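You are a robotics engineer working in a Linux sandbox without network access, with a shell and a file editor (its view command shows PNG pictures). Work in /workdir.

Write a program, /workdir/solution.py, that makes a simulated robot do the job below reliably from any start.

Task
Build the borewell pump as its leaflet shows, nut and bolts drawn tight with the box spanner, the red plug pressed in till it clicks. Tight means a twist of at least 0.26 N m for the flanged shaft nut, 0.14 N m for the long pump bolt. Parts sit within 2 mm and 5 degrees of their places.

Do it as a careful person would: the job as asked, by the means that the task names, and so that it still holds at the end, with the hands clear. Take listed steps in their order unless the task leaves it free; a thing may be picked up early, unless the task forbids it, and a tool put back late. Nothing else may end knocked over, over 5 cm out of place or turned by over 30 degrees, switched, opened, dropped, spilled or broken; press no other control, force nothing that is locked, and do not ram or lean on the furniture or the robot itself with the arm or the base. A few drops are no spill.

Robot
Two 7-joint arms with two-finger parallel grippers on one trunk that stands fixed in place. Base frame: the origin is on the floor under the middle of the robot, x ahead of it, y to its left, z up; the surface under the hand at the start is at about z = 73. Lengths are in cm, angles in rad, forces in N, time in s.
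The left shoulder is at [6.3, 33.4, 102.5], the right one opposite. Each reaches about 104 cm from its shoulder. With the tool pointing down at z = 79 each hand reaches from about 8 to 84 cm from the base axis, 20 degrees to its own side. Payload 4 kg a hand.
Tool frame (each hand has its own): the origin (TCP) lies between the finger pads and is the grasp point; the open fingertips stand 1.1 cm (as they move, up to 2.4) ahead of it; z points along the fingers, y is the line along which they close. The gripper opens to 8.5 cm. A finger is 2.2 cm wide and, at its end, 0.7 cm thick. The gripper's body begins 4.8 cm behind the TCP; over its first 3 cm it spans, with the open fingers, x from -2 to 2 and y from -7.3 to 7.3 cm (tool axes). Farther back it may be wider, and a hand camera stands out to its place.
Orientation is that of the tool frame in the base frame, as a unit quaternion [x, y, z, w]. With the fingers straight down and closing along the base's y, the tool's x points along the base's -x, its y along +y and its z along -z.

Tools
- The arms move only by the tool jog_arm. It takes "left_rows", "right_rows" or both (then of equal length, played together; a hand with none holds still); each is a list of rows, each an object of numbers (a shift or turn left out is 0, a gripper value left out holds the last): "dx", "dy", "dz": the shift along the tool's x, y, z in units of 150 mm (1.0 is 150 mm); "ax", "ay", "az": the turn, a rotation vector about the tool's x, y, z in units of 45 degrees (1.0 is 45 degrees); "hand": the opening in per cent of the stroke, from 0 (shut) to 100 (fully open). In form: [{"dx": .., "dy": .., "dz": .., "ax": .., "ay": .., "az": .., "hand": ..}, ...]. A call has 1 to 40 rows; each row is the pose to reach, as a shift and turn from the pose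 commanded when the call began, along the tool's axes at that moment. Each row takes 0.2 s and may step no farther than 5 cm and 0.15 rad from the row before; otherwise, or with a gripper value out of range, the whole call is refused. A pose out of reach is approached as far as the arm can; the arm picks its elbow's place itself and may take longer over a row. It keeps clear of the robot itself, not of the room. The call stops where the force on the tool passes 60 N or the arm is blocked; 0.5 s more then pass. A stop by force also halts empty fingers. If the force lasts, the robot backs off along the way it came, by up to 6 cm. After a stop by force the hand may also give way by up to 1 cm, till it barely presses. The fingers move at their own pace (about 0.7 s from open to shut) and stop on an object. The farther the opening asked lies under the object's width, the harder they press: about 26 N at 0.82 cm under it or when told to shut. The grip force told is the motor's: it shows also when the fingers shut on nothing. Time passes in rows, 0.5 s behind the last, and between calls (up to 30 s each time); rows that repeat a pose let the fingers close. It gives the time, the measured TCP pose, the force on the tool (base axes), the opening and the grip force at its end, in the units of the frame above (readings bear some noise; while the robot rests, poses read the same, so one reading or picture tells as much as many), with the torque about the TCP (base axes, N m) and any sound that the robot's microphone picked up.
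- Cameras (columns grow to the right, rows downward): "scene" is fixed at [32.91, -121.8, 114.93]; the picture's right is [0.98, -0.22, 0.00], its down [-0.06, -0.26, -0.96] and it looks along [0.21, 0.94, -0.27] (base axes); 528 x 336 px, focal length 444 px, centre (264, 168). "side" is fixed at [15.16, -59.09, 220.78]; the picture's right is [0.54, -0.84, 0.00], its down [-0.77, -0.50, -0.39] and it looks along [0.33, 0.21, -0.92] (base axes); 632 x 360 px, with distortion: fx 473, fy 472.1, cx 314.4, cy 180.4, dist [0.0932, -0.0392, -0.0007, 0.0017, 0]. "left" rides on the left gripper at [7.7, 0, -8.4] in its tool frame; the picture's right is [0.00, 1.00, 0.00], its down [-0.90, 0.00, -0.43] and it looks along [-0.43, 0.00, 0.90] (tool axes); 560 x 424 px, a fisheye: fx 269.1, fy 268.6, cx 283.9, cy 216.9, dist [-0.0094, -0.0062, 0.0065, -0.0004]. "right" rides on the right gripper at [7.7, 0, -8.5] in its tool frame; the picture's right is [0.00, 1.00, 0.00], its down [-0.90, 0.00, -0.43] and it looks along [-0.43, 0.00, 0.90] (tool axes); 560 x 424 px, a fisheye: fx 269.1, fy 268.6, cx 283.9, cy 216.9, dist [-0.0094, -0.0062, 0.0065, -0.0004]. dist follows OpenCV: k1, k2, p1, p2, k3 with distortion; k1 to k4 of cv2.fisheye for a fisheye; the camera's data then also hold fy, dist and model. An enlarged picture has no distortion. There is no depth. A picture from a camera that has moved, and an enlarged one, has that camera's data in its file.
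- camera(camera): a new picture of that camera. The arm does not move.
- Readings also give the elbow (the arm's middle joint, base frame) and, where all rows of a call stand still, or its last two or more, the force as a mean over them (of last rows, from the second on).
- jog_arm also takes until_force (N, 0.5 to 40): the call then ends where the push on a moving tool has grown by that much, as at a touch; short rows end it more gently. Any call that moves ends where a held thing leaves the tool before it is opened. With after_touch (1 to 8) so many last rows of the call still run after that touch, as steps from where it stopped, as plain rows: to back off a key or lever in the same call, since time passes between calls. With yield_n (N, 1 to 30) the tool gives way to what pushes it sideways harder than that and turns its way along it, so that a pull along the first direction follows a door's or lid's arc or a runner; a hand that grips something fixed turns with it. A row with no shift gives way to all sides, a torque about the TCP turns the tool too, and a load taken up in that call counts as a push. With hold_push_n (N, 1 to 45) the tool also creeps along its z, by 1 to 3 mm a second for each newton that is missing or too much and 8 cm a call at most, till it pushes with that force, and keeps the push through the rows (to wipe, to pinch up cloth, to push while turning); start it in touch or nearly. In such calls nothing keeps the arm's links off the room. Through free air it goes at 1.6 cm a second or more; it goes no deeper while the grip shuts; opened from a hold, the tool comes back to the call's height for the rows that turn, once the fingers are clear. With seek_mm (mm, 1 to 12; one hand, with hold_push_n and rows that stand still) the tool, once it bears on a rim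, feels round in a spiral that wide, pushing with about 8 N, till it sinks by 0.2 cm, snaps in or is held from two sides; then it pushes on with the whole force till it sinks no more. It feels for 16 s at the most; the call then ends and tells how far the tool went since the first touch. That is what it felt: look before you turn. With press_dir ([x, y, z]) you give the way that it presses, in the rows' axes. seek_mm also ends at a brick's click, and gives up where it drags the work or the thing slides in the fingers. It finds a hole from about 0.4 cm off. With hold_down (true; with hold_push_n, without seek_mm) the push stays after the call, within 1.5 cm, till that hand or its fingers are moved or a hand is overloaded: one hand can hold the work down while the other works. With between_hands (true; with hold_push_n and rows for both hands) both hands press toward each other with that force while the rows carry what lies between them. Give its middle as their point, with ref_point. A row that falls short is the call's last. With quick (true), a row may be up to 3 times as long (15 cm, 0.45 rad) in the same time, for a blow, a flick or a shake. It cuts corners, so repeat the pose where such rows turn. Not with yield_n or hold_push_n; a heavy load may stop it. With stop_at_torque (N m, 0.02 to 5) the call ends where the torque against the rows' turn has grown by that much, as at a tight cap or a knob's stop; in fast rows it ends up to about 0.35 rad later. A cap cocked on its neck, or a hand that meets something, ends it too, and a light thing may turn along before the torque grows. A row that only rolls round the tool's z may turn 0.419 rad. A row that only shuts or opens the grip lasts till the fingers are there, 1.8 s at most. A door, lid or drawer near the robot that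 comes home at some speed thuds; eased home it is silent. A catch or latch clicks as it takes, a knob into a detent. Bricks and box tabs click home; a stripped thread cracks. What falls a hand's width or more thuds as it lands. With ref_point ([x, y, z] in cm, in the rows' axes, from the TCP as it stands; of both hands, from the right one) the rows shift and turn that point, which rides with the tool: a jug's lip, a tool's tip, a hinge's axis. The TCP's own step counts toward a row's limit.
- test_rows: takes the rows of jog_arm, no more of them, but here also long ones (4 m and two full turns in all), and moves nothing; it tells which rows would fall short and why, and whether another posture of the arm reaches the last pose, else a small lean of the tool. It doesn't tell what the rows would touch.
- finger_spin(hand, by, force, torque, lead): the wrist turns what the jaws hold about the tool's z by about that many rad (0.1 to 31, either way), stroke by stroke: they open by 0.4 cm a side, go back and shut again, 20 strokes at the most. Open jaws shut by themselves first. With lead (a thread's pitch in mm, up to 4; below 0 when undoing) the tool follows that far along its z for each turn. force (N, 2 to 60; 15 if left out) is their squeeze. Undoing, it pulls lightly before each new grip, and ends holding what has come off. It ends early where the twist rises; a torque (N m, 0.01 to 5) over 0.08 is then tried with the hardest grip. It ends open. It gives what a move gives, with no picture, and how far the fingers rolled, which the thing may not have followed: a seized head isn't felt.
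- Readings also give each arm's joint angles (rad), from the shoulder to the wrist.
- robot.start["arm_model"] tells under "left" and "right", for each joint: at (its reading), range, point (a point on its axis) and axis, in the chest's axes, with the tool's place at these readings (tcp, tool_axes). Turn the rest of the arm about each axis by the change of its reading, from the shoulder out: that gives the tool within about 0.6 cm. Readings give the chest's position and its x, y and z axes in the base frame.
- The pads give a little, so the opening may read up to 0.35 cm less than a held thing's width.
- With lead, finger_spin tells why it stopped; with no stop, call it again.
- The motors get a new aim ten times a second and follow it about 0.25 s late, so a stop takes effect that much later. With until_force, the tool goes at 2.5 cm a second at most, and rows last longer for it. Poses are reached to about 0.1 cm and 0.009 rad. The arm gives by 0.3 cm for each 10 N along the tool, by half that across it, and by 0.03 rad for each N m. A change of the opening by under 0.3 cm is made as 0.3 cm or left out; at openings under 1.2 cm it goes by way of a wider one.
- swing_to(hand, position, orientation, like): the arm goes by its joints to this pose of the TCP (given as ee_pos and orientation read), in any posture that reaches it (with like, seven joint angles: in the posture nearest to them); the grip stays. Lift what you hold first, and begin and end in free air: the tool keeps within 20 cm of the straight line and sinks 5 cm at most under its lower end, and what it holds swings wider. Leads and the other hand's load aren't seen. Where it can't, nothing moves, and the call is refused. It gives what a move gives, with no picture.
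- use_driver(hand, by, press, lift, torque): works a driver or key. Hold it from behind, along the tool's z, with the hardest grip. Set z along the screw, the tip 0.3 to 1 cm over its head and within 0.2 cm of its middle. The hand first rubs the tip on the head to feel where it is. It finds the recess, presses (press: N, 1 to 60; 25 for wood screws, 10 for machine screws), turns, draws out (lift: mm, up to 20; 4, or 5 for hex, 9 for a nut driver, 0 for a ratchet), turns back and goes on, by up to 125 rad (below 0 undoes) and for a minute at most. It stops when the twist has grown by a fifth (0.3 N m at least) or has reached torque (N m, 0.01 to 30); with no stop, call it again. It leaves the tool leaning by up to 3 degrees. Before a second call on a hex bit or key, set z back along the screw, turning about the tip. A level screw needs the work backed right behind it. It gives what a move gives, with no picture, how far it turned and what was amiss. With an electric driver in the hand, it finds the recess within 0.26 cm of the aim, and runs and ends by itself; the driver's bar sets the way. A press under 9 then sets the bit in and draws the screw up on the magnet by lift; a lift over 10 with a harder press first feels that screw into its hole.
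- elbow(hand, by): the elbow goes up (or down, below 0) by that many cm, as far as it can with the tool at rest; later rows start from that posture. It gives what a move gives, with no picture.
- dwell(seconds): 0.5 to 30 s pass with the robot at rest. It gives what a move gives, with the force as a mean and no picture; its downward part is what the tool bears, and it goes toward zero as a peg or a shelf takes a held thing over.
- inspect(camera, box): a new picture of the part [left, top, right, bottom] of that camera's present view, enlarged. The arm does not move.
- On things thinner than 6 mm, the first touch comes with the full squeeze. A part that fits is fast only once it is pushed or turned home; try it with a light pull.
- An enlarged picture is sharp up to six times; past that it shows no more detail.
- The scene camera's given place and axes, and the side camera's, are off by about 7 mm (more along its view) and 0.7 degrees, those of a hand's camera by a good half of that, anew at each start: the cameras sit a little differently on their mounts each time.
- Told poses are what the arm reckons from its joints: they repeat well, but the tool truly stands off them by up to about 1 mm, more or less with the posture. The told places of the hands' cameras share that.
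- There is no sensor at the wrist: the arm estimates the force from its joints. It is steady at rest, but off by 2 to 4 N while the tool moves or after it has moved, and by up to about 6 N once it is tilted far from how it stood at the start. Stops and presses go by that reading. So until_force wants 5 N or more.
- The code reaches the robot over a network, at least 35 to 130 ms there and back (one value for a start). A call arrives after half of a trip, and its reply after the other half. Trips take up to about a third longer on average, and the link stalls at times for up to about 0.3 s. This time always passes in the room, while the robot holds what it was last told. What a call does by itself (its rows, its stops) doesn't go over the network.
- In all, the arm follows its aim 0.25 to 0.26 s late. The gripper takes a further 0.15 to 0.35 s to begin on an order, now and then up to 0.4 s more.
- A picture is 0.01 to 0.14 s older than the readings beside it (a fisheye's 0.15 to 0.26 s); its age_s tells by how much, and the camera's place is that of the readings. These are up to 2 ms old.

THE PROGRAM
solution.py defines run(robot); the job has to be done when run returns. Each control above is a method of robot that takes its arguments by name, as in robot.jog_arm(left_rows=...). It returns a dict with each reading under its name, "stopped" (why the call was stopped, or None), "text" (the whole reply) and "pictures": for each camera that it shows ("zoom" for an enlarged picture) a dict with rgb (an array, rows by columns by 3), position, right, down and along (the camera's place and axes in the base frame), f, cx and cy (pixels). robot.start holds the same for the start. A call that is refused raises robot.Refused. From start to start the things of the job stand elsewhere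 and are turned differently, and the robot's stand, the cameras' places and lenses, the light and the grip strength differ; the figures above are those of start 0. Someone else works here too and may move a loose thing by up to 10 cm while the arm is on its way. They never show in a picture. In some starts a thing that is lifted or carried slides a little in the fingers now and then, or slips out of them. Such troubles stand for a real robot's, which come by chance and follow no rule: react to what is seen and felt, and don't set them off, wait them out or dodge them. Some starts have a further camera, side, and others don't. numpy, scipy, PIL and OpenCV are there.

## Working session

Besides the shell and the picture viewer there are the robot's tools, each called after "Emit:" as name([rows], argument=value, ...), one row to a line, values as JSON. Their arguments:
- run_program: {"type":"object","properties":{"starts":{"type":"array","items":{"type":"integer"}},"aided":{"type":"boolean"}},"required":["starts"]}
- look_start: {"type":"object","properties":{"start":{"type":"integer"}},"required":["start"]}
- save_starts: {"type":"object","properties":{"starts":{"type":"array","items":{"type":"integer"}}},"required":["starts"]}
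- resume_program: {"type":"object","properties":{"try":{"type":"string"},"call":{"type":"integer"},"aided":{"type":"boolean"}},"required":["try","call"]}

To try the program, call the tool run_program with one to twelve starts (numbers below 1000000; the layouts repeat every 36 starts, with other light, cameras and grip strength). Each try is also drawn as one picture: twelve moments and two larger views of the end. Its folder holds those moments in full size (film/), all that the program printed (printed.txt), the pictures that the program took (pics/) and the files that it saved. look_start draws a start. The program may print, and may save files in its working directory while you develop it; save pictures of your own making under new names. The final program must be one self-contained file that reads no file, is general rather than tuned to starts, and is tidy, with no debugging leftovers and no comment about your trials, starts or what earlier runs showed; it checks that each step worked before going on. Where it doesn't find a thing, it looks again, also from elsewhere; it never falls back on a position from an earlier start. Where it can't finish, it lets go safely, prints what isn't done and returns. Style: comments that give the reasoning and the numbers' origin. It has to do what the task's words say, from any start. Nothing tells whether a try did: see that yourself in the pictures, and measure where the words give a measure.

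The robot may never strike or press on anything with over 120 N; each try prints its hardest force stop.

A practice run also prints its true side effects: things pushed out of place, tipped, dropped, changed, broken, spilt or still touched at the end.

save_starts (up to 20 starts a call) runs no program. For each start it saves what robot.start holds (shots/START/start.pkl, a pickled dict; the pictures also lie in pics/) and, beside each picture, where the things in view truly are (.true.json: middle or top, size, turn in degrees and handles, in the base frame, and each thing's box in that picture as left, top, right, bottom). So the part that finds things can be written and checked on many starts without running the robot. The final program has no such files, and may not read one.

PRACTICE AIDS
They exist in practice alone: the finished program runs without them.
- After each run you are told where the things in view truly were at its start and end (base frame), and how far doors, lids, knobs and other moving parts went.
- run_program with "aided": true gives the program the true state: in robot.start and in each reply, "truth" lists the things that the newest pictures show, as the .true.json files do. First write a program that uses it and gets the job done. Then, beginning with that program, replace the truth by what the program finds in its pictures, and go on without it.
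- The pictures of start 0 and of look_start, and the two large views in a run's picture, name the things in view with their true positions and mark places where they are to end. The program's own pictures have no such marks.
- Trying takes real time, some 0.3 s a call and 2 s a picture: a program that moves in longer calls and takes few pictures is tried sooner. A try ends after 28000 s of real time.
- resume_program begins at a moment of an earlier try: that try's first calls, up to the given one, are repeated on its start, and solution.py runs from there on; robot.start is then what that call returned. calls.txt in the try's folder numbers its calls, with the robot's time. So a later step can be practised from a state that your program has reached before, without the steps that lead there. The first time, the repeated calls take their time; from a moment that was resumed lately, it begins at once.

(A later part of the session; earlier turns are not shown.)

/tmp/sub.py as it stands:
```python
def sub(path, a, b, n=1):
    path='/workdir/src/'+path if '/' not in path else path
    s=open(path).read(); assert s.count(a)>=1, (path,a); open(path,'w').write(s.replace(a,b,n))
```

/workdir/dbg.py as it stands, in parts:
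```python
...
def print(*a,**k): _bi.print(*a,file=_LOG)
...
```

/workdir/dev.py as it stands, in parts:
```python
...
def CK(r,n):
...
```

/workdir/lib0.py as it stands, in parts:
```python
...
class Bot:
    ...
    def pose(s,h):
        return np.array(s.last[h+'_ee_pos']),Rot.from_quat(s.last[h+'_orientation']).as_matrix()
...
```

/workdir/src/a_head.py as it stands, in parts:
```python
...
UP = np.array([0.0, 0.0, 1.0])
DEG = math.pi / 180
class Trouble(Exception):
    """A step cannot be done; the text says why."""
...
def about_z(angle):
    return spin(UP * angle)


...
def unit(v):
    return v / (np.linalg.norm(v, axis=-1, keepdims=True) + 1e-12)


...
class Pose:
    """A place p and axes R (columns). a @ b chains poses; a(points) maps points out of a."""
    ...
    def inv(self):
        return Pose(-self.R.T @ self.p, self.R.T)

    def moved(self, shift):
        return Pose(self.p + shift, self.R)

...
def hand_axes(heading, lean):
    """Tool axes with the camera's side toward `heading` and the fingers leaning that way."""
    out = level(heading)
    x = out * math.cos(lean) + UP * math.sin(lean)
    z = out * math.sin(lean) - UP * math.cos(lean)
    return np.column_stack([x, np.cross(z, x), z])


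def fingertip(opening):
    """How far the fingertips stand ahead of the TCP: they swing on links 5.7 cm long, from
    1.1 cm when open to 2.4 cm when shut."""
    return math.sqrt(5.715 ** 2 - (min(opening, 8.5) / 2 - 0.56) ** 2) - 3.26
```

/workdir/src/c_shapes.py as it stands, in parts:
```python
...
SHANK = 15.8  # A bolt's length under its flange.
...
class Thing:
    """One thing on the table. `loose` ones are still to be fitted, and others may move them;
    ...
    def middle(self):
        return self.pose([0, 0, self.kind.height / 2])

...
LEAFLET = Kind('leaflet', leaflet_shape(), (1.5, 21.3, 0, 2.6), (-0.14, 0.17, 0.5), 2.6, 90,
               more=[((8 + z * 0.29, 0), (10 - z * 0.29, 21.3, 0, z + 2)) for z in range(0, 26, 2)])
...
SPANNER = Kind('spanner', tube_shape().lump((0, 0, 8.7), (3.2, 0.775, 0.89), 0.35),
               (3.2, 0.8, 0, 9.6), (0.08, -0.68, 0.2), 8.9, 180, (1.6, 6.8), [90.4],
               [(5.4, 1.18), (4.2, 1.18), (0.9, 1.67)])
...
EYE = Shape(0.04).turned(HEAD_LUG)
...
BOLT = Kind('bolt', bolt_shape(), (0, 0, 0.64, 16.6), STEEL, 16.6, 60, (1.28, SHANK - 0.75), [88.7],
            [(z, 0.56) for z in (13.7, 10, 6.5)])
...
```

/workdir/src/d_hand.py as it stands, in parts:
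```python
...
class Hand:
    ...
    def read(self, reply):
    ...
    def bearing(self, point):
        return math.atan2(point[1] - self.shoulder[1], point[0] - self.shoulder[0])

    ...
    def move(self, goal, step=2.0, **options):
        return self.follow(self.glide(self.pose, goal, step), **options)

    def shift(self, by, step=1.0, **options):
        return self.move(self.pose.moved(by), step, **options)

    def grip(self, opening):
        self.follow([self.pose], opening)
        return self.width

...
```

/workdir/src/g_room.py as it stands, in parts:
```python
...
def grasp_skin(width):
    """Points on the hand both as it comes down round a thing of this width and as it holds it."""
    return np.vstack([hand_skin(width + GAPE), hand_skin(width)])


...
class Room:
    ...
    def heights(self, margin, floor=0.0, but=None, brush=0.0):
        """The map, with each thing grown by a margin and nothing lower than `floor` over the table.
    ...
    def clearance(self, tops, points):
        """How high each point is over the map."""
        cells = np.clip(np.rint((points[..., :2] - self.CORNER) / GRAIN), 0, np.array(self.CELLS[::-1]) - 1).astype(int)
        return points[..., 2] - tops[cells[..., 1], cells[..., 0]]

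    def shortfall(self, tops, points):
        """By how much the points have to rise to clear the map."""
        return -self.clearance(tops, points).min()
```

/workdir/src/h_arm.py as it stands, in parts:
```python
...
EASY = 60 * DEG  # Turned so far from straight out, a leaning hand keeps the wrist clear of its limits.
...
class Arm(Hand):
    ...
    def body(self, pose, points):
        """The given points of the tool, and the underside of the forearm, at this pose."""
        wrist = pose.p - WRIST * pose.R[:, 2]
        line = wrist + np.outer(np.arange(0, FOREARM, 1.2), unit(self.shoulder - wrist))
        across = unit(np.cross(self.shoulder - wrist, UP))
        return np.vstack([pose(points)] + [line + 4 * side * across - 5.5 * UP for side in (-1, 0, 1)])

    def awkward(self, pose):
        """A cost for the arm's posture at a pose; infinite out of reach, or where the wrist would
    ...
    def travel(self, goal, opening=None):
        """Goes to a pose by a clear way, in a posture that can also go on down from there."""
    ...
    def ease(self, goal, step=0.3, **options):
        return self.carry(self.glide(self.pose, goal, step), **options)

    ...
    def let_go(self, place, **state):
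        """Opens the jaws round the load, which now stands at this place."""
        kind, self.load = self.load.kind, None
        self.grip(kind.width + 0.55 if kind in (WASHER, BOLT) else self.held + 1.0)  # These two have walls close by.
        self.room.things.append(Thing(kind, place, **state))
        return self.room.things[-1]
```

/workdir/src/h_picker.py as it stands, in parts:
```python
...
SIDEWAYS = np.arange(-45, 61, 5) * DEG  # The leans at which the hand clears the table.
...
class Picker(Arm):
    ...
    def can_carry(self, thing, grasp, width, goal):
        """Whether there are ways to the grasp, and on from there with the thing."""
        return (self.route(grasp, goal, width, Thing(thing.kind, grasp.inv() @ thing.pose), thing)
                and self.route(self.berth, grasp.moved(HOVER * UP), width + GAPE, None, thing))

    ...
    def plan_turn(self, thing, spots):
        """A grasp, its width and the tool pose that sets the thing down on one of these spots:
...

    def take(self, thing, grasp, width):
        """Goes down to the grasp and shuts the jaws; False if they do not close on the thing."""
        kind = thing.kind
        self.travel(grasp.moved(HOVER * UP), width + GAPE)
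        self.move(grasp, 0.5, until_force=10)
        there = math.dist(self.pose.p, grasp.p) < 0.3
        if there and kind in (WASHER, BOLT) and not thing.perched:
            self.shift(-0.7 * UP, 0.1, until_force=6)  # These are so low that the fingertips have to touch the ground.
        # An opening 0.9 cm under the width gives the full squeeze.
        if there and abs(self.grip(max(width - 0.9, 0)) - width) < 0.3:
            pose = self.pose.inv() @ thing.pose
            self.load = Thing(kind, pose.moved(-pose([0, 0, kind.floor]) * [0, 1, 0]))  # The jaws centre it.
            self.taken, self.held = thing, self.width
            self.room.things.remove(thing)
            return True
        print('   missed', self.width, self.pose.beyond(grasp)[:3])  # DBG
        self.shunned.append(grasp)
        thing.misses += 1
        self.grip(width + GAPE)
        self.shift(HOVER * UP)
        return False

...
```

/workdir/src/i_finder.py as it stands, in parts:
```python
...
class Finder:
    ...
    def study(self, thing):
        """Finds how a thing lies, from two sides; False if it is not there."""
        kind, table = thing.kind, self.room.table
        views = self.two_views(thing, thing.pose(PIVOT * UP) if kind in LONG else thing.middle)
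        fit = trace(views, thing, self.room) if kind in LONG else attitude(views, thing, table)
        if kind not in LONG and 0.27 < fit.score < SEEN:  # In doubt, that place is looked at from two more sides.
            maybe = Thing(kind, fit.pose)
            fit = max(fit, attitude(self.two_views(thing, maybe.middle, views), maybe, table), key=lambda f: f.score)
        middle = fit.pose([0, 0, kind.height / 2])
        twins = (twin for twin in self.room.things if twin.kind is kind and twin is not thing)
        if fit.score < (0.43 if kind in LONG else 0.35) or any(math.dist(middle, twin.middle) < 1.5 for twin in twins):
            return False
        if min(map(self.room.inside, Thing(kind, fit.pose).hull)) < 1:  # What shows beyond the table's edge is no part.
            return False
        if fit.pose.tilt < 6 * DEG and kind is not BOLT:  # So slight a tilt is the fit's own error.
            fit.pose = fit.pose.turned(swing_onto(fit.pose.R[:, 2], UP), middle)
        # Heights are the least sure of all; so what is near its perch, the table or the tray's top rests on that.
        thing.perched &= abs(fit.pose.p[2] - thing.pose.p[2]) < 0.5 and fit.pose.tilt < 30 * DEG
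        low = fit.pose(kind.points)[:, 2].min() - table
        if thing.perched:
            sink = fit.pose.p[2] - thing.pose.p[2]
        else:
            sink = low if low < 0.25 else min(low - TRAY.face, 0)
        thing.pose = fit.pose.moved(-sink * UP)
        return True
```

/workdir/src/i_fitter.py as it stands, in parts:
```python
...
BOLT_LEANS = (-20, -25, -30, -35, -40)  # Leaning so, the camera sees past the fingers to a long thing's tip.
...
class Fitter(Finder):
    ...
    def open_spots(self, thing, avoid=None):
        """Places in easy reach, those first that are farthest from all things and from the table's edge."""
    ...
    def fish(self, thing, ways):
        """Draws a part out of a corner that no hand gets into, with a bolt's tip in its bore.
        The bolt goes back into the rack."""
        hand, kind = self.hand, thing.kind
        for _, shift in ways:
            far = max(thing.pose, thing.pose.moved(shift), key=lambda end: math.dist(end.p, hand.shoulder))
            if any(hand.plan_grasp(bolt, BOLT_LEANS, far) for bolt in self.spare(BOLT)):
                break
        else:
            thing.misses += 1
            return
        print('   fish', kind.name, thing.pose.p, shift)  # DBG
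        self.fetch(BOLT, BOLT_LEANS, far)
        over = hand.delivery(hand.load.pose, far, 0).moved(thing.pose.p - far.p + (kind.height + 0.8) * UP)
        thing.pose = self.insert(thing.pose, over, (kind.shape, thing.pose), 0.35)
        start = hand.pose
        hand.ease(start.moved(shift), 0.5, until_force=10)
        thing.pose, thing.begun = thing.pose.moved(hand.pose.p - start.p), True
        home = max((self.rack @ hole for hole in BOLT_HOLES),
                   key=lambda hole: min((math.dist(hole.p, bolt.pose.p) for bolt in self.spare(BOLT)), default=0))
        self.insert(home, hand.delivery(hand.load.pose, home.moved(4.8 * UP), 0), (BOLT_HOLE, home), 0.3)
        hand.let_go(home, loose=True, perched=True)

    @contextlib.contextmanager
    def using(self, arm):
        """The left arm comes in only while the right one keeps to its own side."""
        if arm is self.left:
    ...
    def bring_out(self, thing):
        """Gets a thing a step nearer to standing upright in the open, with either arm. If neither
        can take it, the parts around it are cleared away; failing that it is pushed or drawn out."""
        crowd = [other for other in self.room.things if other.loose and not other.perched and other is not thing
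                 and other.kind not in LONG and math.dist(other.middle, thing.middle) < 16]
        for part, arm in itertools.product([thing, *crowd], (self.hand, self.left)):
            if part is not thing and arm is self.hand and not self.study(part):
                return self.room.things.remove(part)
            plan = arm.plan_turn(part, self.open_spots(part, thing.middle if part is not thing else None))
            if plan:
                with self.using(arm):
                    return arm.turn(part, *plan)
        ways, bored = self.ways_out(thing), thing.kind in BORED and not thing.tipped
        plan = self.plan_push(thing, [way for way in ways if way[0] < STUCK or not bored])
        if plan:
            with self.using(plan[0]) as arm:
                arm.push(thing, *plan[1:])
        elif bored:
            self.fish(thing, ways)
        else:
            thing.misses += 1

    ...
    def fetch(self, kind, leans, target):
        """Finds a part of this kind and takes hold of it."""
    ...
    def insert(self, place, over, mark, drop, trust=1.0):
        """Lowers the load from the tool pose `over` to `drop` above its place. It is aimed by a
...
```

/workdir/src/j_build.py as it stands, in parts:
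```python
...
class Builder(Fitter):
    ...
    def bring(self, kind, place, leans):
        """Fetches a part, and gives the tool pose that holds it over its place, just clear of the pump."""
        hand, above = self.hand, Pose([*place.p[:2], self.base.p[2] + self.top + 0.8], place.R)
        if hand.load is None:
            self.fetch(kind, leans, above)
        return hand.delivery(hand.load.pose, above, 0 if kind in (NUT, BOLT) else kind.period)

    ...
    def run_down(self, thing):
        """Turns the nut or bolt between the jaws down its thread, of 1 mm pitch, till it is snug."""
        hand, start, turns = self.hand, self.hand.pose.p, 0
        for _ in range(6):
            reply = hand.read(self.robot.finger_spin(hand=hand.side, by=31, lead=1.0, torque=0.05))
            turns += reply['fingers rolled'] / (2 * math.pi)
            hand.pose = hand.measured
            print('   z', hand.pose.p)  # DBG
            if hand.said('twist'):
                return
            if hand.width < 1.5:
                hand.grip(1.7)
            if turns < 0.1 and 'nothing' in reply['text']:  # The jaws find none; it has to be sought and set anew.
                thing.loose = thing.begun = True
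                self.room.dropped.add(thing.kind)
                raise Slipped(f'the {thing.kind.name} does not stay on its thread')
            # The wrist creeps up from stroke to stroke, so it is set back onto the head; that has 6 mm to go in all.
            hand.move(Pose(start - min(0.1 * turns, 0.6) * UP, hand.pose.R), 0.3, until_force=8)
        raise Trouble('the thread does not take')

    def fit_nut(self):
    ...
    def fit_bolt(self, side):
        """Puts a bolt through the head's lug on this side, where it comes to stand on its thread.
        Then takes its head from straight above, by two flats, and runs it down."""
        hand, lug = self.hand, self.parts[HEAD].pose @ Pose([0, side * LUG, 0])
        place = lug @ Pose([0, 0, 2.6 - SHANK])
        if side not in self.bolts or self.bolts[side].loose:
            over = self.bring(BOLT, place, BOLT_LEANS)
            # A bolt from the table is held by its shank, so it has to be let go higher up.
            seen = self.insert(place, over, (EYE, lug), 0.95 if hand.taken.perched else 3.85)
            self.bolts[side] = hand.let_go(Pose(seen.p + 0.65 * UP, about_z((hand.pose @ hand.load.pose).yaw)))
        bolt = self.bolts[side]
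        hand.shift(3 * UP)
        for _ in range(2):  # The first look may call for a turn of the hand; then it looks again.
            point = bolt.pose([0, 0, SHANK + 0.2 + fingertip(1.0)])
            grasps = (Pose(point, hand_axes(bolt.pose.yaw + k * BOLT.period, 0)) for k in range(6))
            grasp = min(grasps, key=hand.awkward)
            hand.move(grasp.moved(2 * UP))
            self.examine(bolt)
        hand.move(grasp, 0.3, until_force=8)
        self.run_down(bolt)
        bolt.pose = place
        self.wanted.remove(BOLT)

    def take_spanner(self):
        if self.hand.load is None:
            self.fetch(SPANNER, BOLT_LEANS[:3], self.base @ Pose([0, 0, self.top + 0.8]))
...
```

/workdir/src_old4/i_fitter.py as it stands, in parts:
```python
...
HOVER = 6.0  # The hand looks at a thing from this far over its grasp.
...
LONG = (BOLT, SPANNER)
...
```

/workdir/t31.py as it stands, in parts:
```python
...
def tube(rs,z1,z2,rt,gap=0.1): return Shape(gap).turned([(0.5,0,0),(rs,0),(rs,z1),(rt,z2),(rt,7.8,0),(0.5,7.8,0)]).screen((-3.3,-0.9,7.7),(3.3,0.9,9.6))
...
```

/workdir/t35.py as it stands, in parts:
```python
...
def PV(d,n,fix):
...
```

```bash
cd /workdir && cat > t36.py <<'E'
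exec(open('t35.py').read())
f=CK('82.68',566); f.room.things=[t for t in f.room.things if t.kind is not SPANNER]
a=unit(np.array([81.623,-22.425,79.948])-[76.239,-25.847,74.332]); x=unit(np.array([0.538,-0.843,-0.002])); z=-a; y=np.cross(z,x)
th=Thing(SPANNER,Pose([81.623,-22.425,79.948],Rotation.from_matrix(np.column_stack([x,y,z])).as_matrix()),loose=True); f.room.things.append(th)
lf=[t for t in f.room.things if t.kind is LEAFLET][0]; print(lf.pose.p,lf.pose.yaw/DEG,lf.pose.inv()(th.pose([[0,0,8.7],[0,0,0]])), th.pose(SPANNER.points)[:,2].min()-f.room.table)
arm=f.hand; tops=f.room.heights(0.1,0,th); waist=th.pose([0,0,8.7]); width=6.4; pts=th.pose(SPANNER.points)
for heading in math.atan2(z[1],z[0])+np.array([0,math.pi]):
  for lean in SIDEWAYS[::3]:
    deep=min(1.1,(waist[2]-pts[:,2].min()-0.1)/(math.cos(lean)+abs(math.sin(lean)))); R=hand_axes(heading,lean)
    g=Pose(waist+R@[(1.1-deep)*np.clip(3*lean,-1,1),0,deep-fingertip(width)],R); b=arm.body(g,grasp_skin(width)); c=f.room.clearance(tops,b)
    print('%.0f %.0f awk %.1f short %.2f'%(heading/DEG,lean/DEG,arm.awkward(g),-c.min()),lf.pose.inv()(b[c.argmin()]).round(1))
E
python3 t36.py; grep -n "def leaflet_shape" -A6 src/c_shapes.py
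```

```text
[ 80.311 -26.812  73.03 ] -0.12018842111819424 [[-4.2    0.875  1.169]
 [ 1.303  4.39   6.918]] 0.22486475759083646
-148 -45 awk 4.9 short 2.22 [-1.  -1.3  1.9]
-148 -30 awk 4.9 short 2.86 [-1.  -1.7  1.2]
-148 -15 awk 4.9 short 3.23 [-1.  -1.3  0.9]
-148 0 awk 14.0 short 3.27 [-0.9 -2.2  0.8]
-148 15 awk inf short 3.78 [3.7 3.  8.3]
-148 30 awk inf short 7.90 [5.  3.8 6.2]
-148 45 awk inf short 13.95 [7.9 5.6 6.1]
-148 60 awk inf short 19.58 [11.1  8.   6.5]
32 -45 awk inf short 22.09 [11.1  8.4  4. ]
32 -30 awk inf short 16.33 [7.8 6.3 3.8]
32 -15 awk inf short 11.14 [7.  5.8 7. ]
32 0 awk 0.6 short 6.37 [5.7 4.9 9.7]
32 15 awk 0.6 short 3.23 [-1.  -1.3  0.9]
32 30 awk 0.6 short 2.86 [-1.  -1.7  1.2]
32 45 awk 0.6 short 2.22 [-1.  -1.3  1.9]
32 60 awk 0.6 short 2.06 [-1.8 -2.2  0.6]
73:def leaflet_shape():
74-    """The leaflet's board: its foot runs along y, and it leans back toward x at 60 degrees."""
75-    shape = Shape(1.0)
76-    left, right, up = np.array([-1.5, 21.3, 0.05]), np.array([-1.5, -21.3, 0.05]), np.array([15, 0, 26])
77-    return shape.line(left, right, UP).line(left, left + up, UP).line(right, right + up, UP)
78-
79-
```

```bash
cd /workdir && python3 - <<'E'
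from sub import sub
sub('i_finder.py','''        if fit.score < (0.43 if kind in LONG else 0.35) or any(math.dist(middle, twin.middle) < 1.5 for twin in twins):
            return False
''','''        least = 0.35
        if kind in LONG:  # Upright or leaning, it can be mistaken for an edge of the pump; flat on the wood it cannot.
            least = 0.25 if abs(fit.pose.tilt - kind.rests[0] * DEG) < DEG and middle[2] < table + 1.5 else 0.43
        if fit.score < least or any(math.dist(middle, twin.middle) < 1.5 for twin in twins):
            return False
''')
sub('h_picker.py','''    def take(self, thing, grasp, width):
''','''    def plan_pinch(self, thing, spots):
        """As plan_turn, for a spanner whose tube is out of reach: it is taken across one end of
        its handle and set down in the open as it is, to fall flat there."""
        room, width, grasps = self.room, 1.75, []
        tops, fingers = room.heights(0.1, 0, thing), grasp_skin(width)
        for end, side, lean in itertools.product((-2.4, 2.4), (-1, 1), SIDEWAYS):
            out = side * thing.pose.R[:, 0]
            R = hand_axes(math.atan2(out[1], out[0]), lean)
            if end * side * lean <= 0 and abs(out[2]) < 0.7:  # The hand leans away from the tube.
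                deep = 0.7 / (math.cos(lean) + abs(math.sin(lean)))
                grasps.append(Pose(thing.pose([end, 0, 8.7]) + R @ [0, 0, deep - fingertip(width)], R))
        grasps = [grasp for grasp in sorted(grasps, key=lambda grasp: self.awkward(grasp) + abs(grasp.R[2, 0]))
                  if self.awkward(grasp) < math.inf and room.shortfall(tops, self.body(grasp, fingers)) <= 0]
        foot = np.r_[thing.middle[:2], thing.pose(thing.kind.points)[:, 2].min()]
        for spot, grasp in itertools.product(spots[:4], grasps[:6]):
            place = grasp.moved(spot - foot + 0.2 * UP)
            if self.awkward(place) < math.inf and self.can_carry(thing, grasp, width, place):
                print('   pinch', self.side, grasp.p, 'lean %.0f' % (math.asin(grasp.R[2, 0]) / DEG), 'at', spot[:2])  # DBG
                return grasp, width, place
        return None

    def take(self, thing, grasp, width):
''')
sub('i_fitter.py','''            plan = arm.plan_turn(part, self.open_spots(part, thing.middle if part is not thing else None))
            if plan:
''','''            spots = self.open_spots(part, thing.middle if part is not thing else None)
            plan = arm.plan_turn(part, spots) or (part.kind is SPANNER and part.tipped and arm.plan_pinch(part, spots))
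            if plan:
''')
sub('i_fitter.py','''        thing.pose, thing.begun = thing.pose.moved(hand.pose.p - start.p), True
        home = max(''','''        thing.pose, thing.begun = thing.pose.moved(hand.pose.p - start.p), True
        for pose in (hand.pose, start):  # So far out the arm may be unable to rise further, so it goes back as it came.
            hand.ease(pose.moved((kind.height + 0.6) * UP), 0.5)
        self.rack_bolt()

    def rack_bolt(self):
        """Stands the bolt in the hand in the free hole of the rack."""
        hand = self.hand
        home = max(''')
sub('i_fitter.py','''        """Draws a part out of a corner that no hand gets into, with a bolt's tip in its bore.
        The bolt goes back into the rack."""''','''        """Draws a part out of a corner that no hand gets into, with a bolt's tip in its bore."""''')
sub('j_build.py','''        if hand.load is None:
            self.fetch(kind, leans, above)
''','''        if hand.load and hand.load.kind is not kind:  # Drawing a part out with a bolt was broken off.
            self.rack_bolt()
        if hand.load is None:
            self.fetch(kind, leans, above)
''')
sub('j_build.py','''        """Turns the nut or bolt between the jaws down its thread, of 1 mm pitch, till it is snug."""
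        hand, start, turns = self.hand, self.hand.pose.p, 0
        for _ in range(6):''','''        """Turns the nut or bolt between the jaws down its thread, of 1 mm pitch, till it is snug.
        The fingers may roll round a snug head without feeling it, so after twice the turns that
        it takes they leave it to the spanner, which does tell."""
        hand, start, turns = self.hand, self.hand.pose.p, 0
        for _ in range(5):''')
sub('j_build.py','''until_force=8)
        raise Trouble('the thread does not take')
''','''until_force=8)
''')
sub('j_build.py','''            over = self.bring(BOLT, place, BOLT_LEANS)
            # A bolt from the table is held by its shank, so it has to be let go higher up.
            seen = self.insert(place, over, (EYE, lug), 0.95 if hand.taken.perched else 3.85)
            self.bolts[side] = hand.let_go(Pose(seen.p + 0.65 * UP, about_z((hand.pose @ hand.load.pose).yaw)))
        bolt = self.bolts[side]
        hand.shift(3 * UP)
''','''            try:
                over = self.bring(BOLT, place, BOLT_LEANS)
                # A bolt from the table is held by its shank, so it has to be let go higher up.
                seen = self.insert(place, over, (EYE, lug), 0.95 if hand.taken.perched else 3.85)
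                self.bolts[side] = hand.let_go(Pose(seen.p + 0.65 * UP, about_z((hand.pose @ hand.load.pose).yaw)))
            except Slipped:
                if math.dist(hand.pose.p[:2], place.p[:2]) > 1.5:
                    raise
                bolt = self.bolts[side] = hand.taken  # It may have fallen through the lug; the jaws will tell.
                bolt.pose, bolt.loose, bolt.perched = place.moved(0.65 * UP), False, False
                hand.grip(BOLT.width + 0.55)
        bolt = self.bolts[side]
        hand.shift(3 * UP)
        if hand.wound:  # The strokes need the wrist's whole range.
            print('   wound at bolt', hand.joints.round(2))  # DBG
            hand.travel(Pose(place([0, 0, SHANK + HOVER + 2]), hand_axes(hand.bearing(place.p) + EASY, 0)))
''')
sub('j_build.py','''        hand.move(grasp, 0.3, until_force=8)
        self.run_down(bolt)
''','''        hand.move(grasp, 0.3, until_force=8)
        # If it leans by more than the camera errs, it has turned the pump's head; the jaws draw both back.
        lean = (place.p - grasp.p) * [1, 1, 0]
        print('   lean', lean)  # DBG
        hand.shift(lean - np.clip(lean, -0.12, 0.12))
        self.run_down(bolt)
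''')
E
cat >> t36.py <<'E'
for arm in (f.hand,f.left):
    t=time.time(); print(arm.side,arm.plan_pinch(th,f.open_spots(th)) is not None,time.time()-t)
E
python3 t36.py | tail -4; python3 - <<'E'
import glob,re,numpy as np
o=[]
for f in glob.glob('/workdir/runs/0[78][0-9]_*/log.txt'):
    L=open(f).read().split('\n')
    for i,l in enumerate(L):
        if 'examine BOLT' in l and i+2<len(L) and 'finger_spin' in L[i+1] and L[i+2].startswith('   z'):
            x,y,z=map(float,L[i+2][6:-1].split()); o.append((round((x-57.5+2.5)%5-2.5,2),round((y+.5)%1-.5,2),f[14:26]))
a=np.abs([p[:2] for p in o]); print(len(o),np.percentile(a,[50,90,100],axis=0),[p for p in o if max(map(abs,p[:2]))>0.2])
E
cat rs.sh; grep -n "def restore" -A14 dbg.py | cut -c1-200; sed -n 755,800p runs/081_start68/calls.txt | awk '{printf "%s:%s ",$1,substr($4,1,3)}'
```

```text
   pinch right [ 74.649 -23.635  76.018] lean -10 at [ 63.289 -49.896]
right True 0.17051362991333008
   pinch left [ 74.221 -22.965  75.796] lean 35 at [ 52.884 -41.693]
left True 0.2106006145477295
96 [[0.03  0.03 ]
 [0.075 0.09 ]
 [0.45  0.16 ]] [(0.45, -0.09, '082_start64/')]
#!/bin/bash
# rs.sh RUN CALL extra.py : builds a solution that resumes from that checkpoint
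cd /workdir; d=$(ls -d runs/$(printf %03d ${1%%.*})_*$( [[ $1 == *.* ]] && echo start${1##*.}) | head -1)
echo "_CK='$(cat $d/ck$2.txt)'" > /tmp/ck.py; ./mk.sh dbg.py /tmp/ck.py $3; echo $d
89:def restore(robot,text,call=None):
90-    _N['call'],e=_pk.loads(_zl.decompress(_b64.b64decode(text))); _N['call']=call or _N['call']; f=_dec(e); f.robot=f.hand.robot=f.left.robot=robot; f.hand.room=f.left.room=f.room
91-    f.room.__dict__.setdefault('dropped',getattr(f,'dropped',set())); f.hand.shunned=[]; f.left.shunned=[]; f.left.read(robot.start)
92-    for h in (f.hand,f.left):
93-        if not hasattr(h,'model'): h.chest=Pose(_S0['chest position'],np.transpose(_S0['chest axes'])); h.model={k:np.array(v,float) for k,v in _S0['arm_model'][h.side].items()}
94-    old=f.hand.pose; f.hand.read(robot.dwell(seconds=0.5)); f.hand.pose=f.hand.measured; print('resumed, off by',f.hand.pose.beyond(old)); return f
95-def guarded(fn):
96-    def run(robot):
97-        try: fn(_Spy(robot))
98-        except Exception as e:
99-            print(_tb.format_exc()); say('EXC',repr(e)[:200])
100-    return run
755:dwe 756:ins 757:tes 758:jog 759:dwe 760:ins 761:tes 762:jog 763:dwe 764:ins 765:tes 766:jog 767:dwe 768:cam 769:tes 770:jog 771:dwe 772:cam 773:tes 774:jog 775:dwe 776:cam 777:tes 778:jog 779:dwe 780:cam 781:tes 782:jog 783:dwe 784:cam 785:tes 786:jog 787:dwe 788:cam 789:tes 790:jog 791:dwe 792:cam 793:tes 794:jog 795:dwe 796:ins 797:tes 798:jog 799:dwe 800:ins 
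```

```bash
cd /workdir && cat fin.sh && ./fin.sh; python3 -m py_compile solution.py && echo compiled; wc -l solution.py; awk 'length>120 {print FILENAME": "FNR": "length}' solution.py; grep -n "print(" solution.py; diff final_v2.py solution.py
```

```text
#!/bin/bash
cd /workdir; cat src/*.py | grep -v '# DBG$' > solution.py; python3 -c "import ast;ast.parse(open('solution.py').read())" && wc -l solution.py
2317 solution.py
compiled
2317 solution.py
2305:                print(f'While the hand was being taken clear: {mishap}.')
2314:        print(f'Stopped: {mishap}. Not done: ' + ', '.join(name for name, _ in steps) + '.')
2316:        print('The pump is built.')
1456a1457,1476
>     def plan_pinch(self, thing, spots):
>         """As plan_turn, for a spanner whose tube is out of reach: it is taken across one end of
>         its handle and set down in the open as it is, to fall flat there."""
>         room, width, grasps = self.room, 1.75, []
>         tops, fingers = room.heights(0.1, 0, thing), grasp_skin(width)
>         for end, side, lean in itertools.product((-2.4, 2.4), (-1, 1), SIDEWAYS):
>             out = side * thing.pose.R[:, 0]
>             R = hand_axes(math.atan2(out[1], out[0]), lean)
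>             if end * side * lean <= 0 and abs(out[2]) < 0.7:  # The hand leans away from the tube.
>                 deep = 0.7 / (math.cos(lean) + abs(math.sin(lean)))
>                 grasps.append(Pose(thing.pose([end, 0, 8.7]) + R @ [0, 0, deep - fingertip(width)], R))
>         grasps = [grasp for grasp in sorted(grasps, key=lambda grasp: self.awkward(grasp) + abs(grasp.R[2, 0]))
>                   if self.awkward(grasp) < math.inf and room.shortfall(tops, self.body(grasp, fingers)) <= 0]
>         foot = np.r_[thing.middle[:2], thing.pose(thing.kind.points)[:, 2].min()]
>         for spot, grasp in itertools.product(spots[:4], grasps[:6]):
>             place = grasp.moved(spot - foot + 0.2 * UP)
>             if self.awkward(place) < math.inf and self.can_carry(thing, grasp, width, place):
>                 return grasp, width, place
>         return None
> 
1686c1706,1709
<         if fit.score < (0.43 if kind in LONG else 0.35) or any(math.dist(middle, twin.middle) < 1.5 for twin in twins):
---
>         least = 0.35
>         if kind in LONG:  # Upright or leaning, it can be mistaken for an edge of the pump; flat on the wood it cannot.
>             least = 0.25 if abs(fit.pose.tilt - kind.rests[0] * DEG) < DEG and middle[2] < table + 1.5 else 0.43
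>         if fit.score < least or any(math.dist(middle, twin.middle) < 1.5 for twin in twins):
1786,1787c1809
<         """Draws a part out of a corner that no hand gets into, with a bolt's tip in its bore.
<         The bolt goes back into the rack."""
---
>         """Draws a part out of a corner that no hand gets into, with a bolt's tip in its bore."""
1801a1824,1830
>         for pose in (hand.pose, start):  # So far out the arm may be unable to rise further, so it goes back as it came.
>             hand.ease(pose.moved((kind.height + 0.6) * UP), 0.5)
>         self.rack_bolt()
> 
>     def rack_bolt(self):
>         """Stands the bolt in the hand in the free hole of the rack."""
>         hand = self.hand
1827c1856,1857
<             plan = arm.plan_turn(part, self.open_spots(part, thing.middle if part is not thing else None))
---
>             spots = self.open_spots(part, thing.middle if part is not thing else None)
>             plan = arm.plan_turn(part, spots) or (part.kind is SPANNER and part.tipped and arm.plan_pinch(part, spots))
2014a2045,2046
>         if hand.load and hand.load.kind is not kind:  # Drawing a part out with a bolt was broken off.
>             self.rack_bolt()
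2053c2085,2087
<         """Turns the nut or bolt between the jaws down its thread, of 1 mm pitch, till it is snug."""
---
>         """Turns the nut or bolt between the jaws down its thread, of 1 mm pitch, till it is snug.
>         The fingers may roll round a snug head without feeling it, so after twice the turns that
>         it takes they leave it to the spanner, which does tell."""
2055c2089
<         for _ in range(6):
---
>         for _ in range(5):
2069d2102
<         raise Trouble('the thread does not take')
2087,2090c2120,2130
<             over = self.bring(BOLT, place, BOLT_LEANS)
<             # A bolt from the table is held by its shank, so it has to be let go higher up.
<             seen = self.insert(place, over, (EYE, lug), 0.95 if hand.taken.perched else 3.85)
<             self.bolts[side] = hand.let_go(Pose(seen.p + 0.65 * UP, about_z((hand.pose @ hand.load.pose).yaw)))
---
>             try:
>                 over = self.bring(BOLT, place, BOLT_LEANS)
>                 # A bolt from the table is held by its shank, so it has to be let go higher up.
>                 seen = self.insert(place, over, (EYE, lug), 0.95 if hand.taken.perched else 3.85)
>                 self.bolts[side] = hand.let_go(Pose(seen.p + 0.65 * UP, about_z((hand.pose @ hand.load.pose).yaw)))
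>             except Slipped:
>                 if math.dist(hand.pose.p[:2], place.p[:2]) > 1.5:
>                     raise
>                 bolt = self.bolts[side] = hand.taken  # It may have fallen through the lug; the jaws will tell.
>                 bolt.pose, bolt.loose, bolt.perched = place.moved(0.65 * UP), False, False
>                 hand.grip(BOLT.width + 0.55)
2092a2133,2134
>         if hand.wound:  # The strokes need the wrist's whole range.
>             hand.travel(Pose(place([0, 0, SHANK + HOVER + 2]), hand_axes(hand.bearing(place.p) + EASY, 0)))
2099a2142,2144
>         # If it leans by more than the camera errs, it has turned the pump's head; the jaws draw both back.
>         lean = (place.p - grasp.p) * [1, 1, 0]
>         hand.shift(lean - np.clip(lean, -0.12, 0.12))
```

```bash
cd /workdir && sed -n 1780,1880p solution.py
```

```text
            ends = []
            for length in range(3, 20, 2):
                end = Thing(kind, Pose(np.r_[thing.middle[:2], room.table] + length * level(heading)))
                if room.shortfall(maps[0], end.pose(outline(kind.bulk, -0.4))) > 0 or room.inside(end.pose.p) < 4:
                    break
                grasps = [(arm, grasp_at(end, arm.bearing(end.pose.p) + turn * DEG * arm.inward, 45 * DEG))
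                          for arm in (self.left, self.hand) for turn in range(-20, 61, 10)]
                count = sum(room.shortfall(tops, arm.body(grasp, points)) <= 0 for arm, grasp in grasps
                            if arm.awkward(grasp.moved(HOVER * UP)) < math.inf for tops in maps)
                # Where no single shift will do, the next best is one out of the rack's lee.
                lee = max(10 - outside(self.rack.inv()(end.pose.p), RACK.bulk), 0)
                ends.append((length + (-3 * min(count, 5) if count else STUCK + 4 * lee), length))
            ways += [(cost, length * level(heading)) for cost, length in sorted(ends)[:2]]
        return sorted(ways, key=lambda way: way[0])

    def plan_push(self, thing, ways):
        """The arm, first pose and shift of a push along one of these ways, or None."""
        room, starts = self.room, list(pushes(thing.kind))
        maps = (0, room.heights(0.7, -0.6, thing)), (15, room.heights(0.25, -0.6, thing, brush=0.45))
        tries = [(cost + extra, shift, tops) for cost, shift in ways for extra, tops in maps]
        for _, shift, tops in sorted(tries, key=lambda way: way[0]):
            foot = Pose([*thing.middle[:2], room.table], about_z(math.atan2(shift[1], shift[0])))
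            shift = shift + RUN_UP * unit(shift)
            for start, arm in itertools.product(starts, (self.left, self.hand)):
                if arm.can_push(foot @ start, (foot @ start).moved(shift), tops):
                    return arm, foot @ start, shift
        return None

    def fish(self, thing, ways):
        """Draws a part out of a corner that no hand gets into, with a bolt's tip in its bore."""
        hand, kind = self.hand, thing.kind
        for _, shift in ways:
            far = max(thing.pose, thing.pose.moved(shift), key=lambda end: math.dist(end.p, hand.shoulder))
            if any(hand.plan_grasp(bolt, BOLT_LEANS, far) for bolt in self.spare(BOLT)):
                break
        else:
            thing.misses += 1
            return
        self.fetch(BOLT, BOLT_LEANS, far)
        over = hand.delivery(hand.load.pose, far, 0).moved(thing.pose.p - far.p + (kind.height + 0.8) * UP)
        thing.pose = self.insert(thing.pose, over, (kind.shape, thing.pose), 0.35)
        start = hand.pose
        hand.ease(start.moved(shift), 0.5, until_force=10)
        thing.pose, thing.begun = thing.pose.moved(hand.pose.p - start.p), True
        for pose in (hand.pose, start):  # So far out the arm may be unable to rise further, so it goes back as it came.
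            hand.ease(pose.moved((kind.height + 0.6) * UP), 0.5)
        self.rack_bolt()

    def rack_bolt(self):
        """Stands the bolt in the hand in the free hole of the rack."""
        hand = self.hand
        home = max((self.rack @ hole for hole in BOLT_HOLES),
                   key=lambda hole: min((math.dist(hole.p, bolt.pose.p) for bolt in self.spare(BOLT)), default=0))
        self.insert(home, hand.delivery(hand.load.pose, home.moved(4.8 * UP), 0), (BOLT_HOLE, home), 0.3)
        hand.let_go(home, loose=True, perched=True)

    @contextlib.contextmanager
    def using(self, arm):
        """The left arm comes in only while the right one keeps to its own side."""
        if arm is self.left:
            self.hand.retire()
            arm.swing(arm.posture(arm.berth))
        try:
            yield arm
        finally:
            if arm is self.left:
                arm.retire()

    def bring_out(self, thing):
        """Gets a thing a step nearer to standing upright in the open, with either arm. If neither
        can take it, the parts around it are cleared away; failing that it is pushed or drawn out."""
        crowd = [other for other in self.room.things if other.loose and not other.perched and other is not thing
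                 and other.kind not in LONG and math.dist(other.middle, thing.middle) < 16]
        for part, arm in itertools.product([thing, *crowd], (self.hand, self.left)):
            if part is not thing and arm is self.hand and not self.study(part):
                return self.room.things.remove(part)
            spots = self.open_spots(part, thing.middle if part is not thing else None)
            plan = arm.plan_turn(part, spots) or (part.kind is SPANNER and part.tipped and arm.plan_pinch(part, spots))
            if plan:
                with self.using(arm):
                    return arm.turn(part, *plan)
        ways, bored = self.ways_out(thing), thing.kind in BORED and not thing.tipped
        plan = self.plan_push(thing, [way for way in ways if way[0] < STUCK or not bored])
        if plan:
            with self.using(plan[0]) as arm:
                arm.push(thing, *plan[1:])
        elif bored:
            self.fish(thing, ways)
        else:
            thing.misses += 1

    def confirm(self, thing, grasp):
        """Takes a close look at a thing, first from over its grasp; False if it is not there."""
        hand, kind, score = self.hand, thing.kind, 0
        if grasp:
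            hand.travel(grasp.moved(HOVER * UP), kind.width + GAPE)
            score = self.examine(thing)
        if kind is BOLT and thing.perched and not thing.misses and not thing.begun:
            return True  # Left in the rack it can hardly be missed, so the jaws get one try anyway.
        if kind in LONG and score > SEEN:
            return True
```

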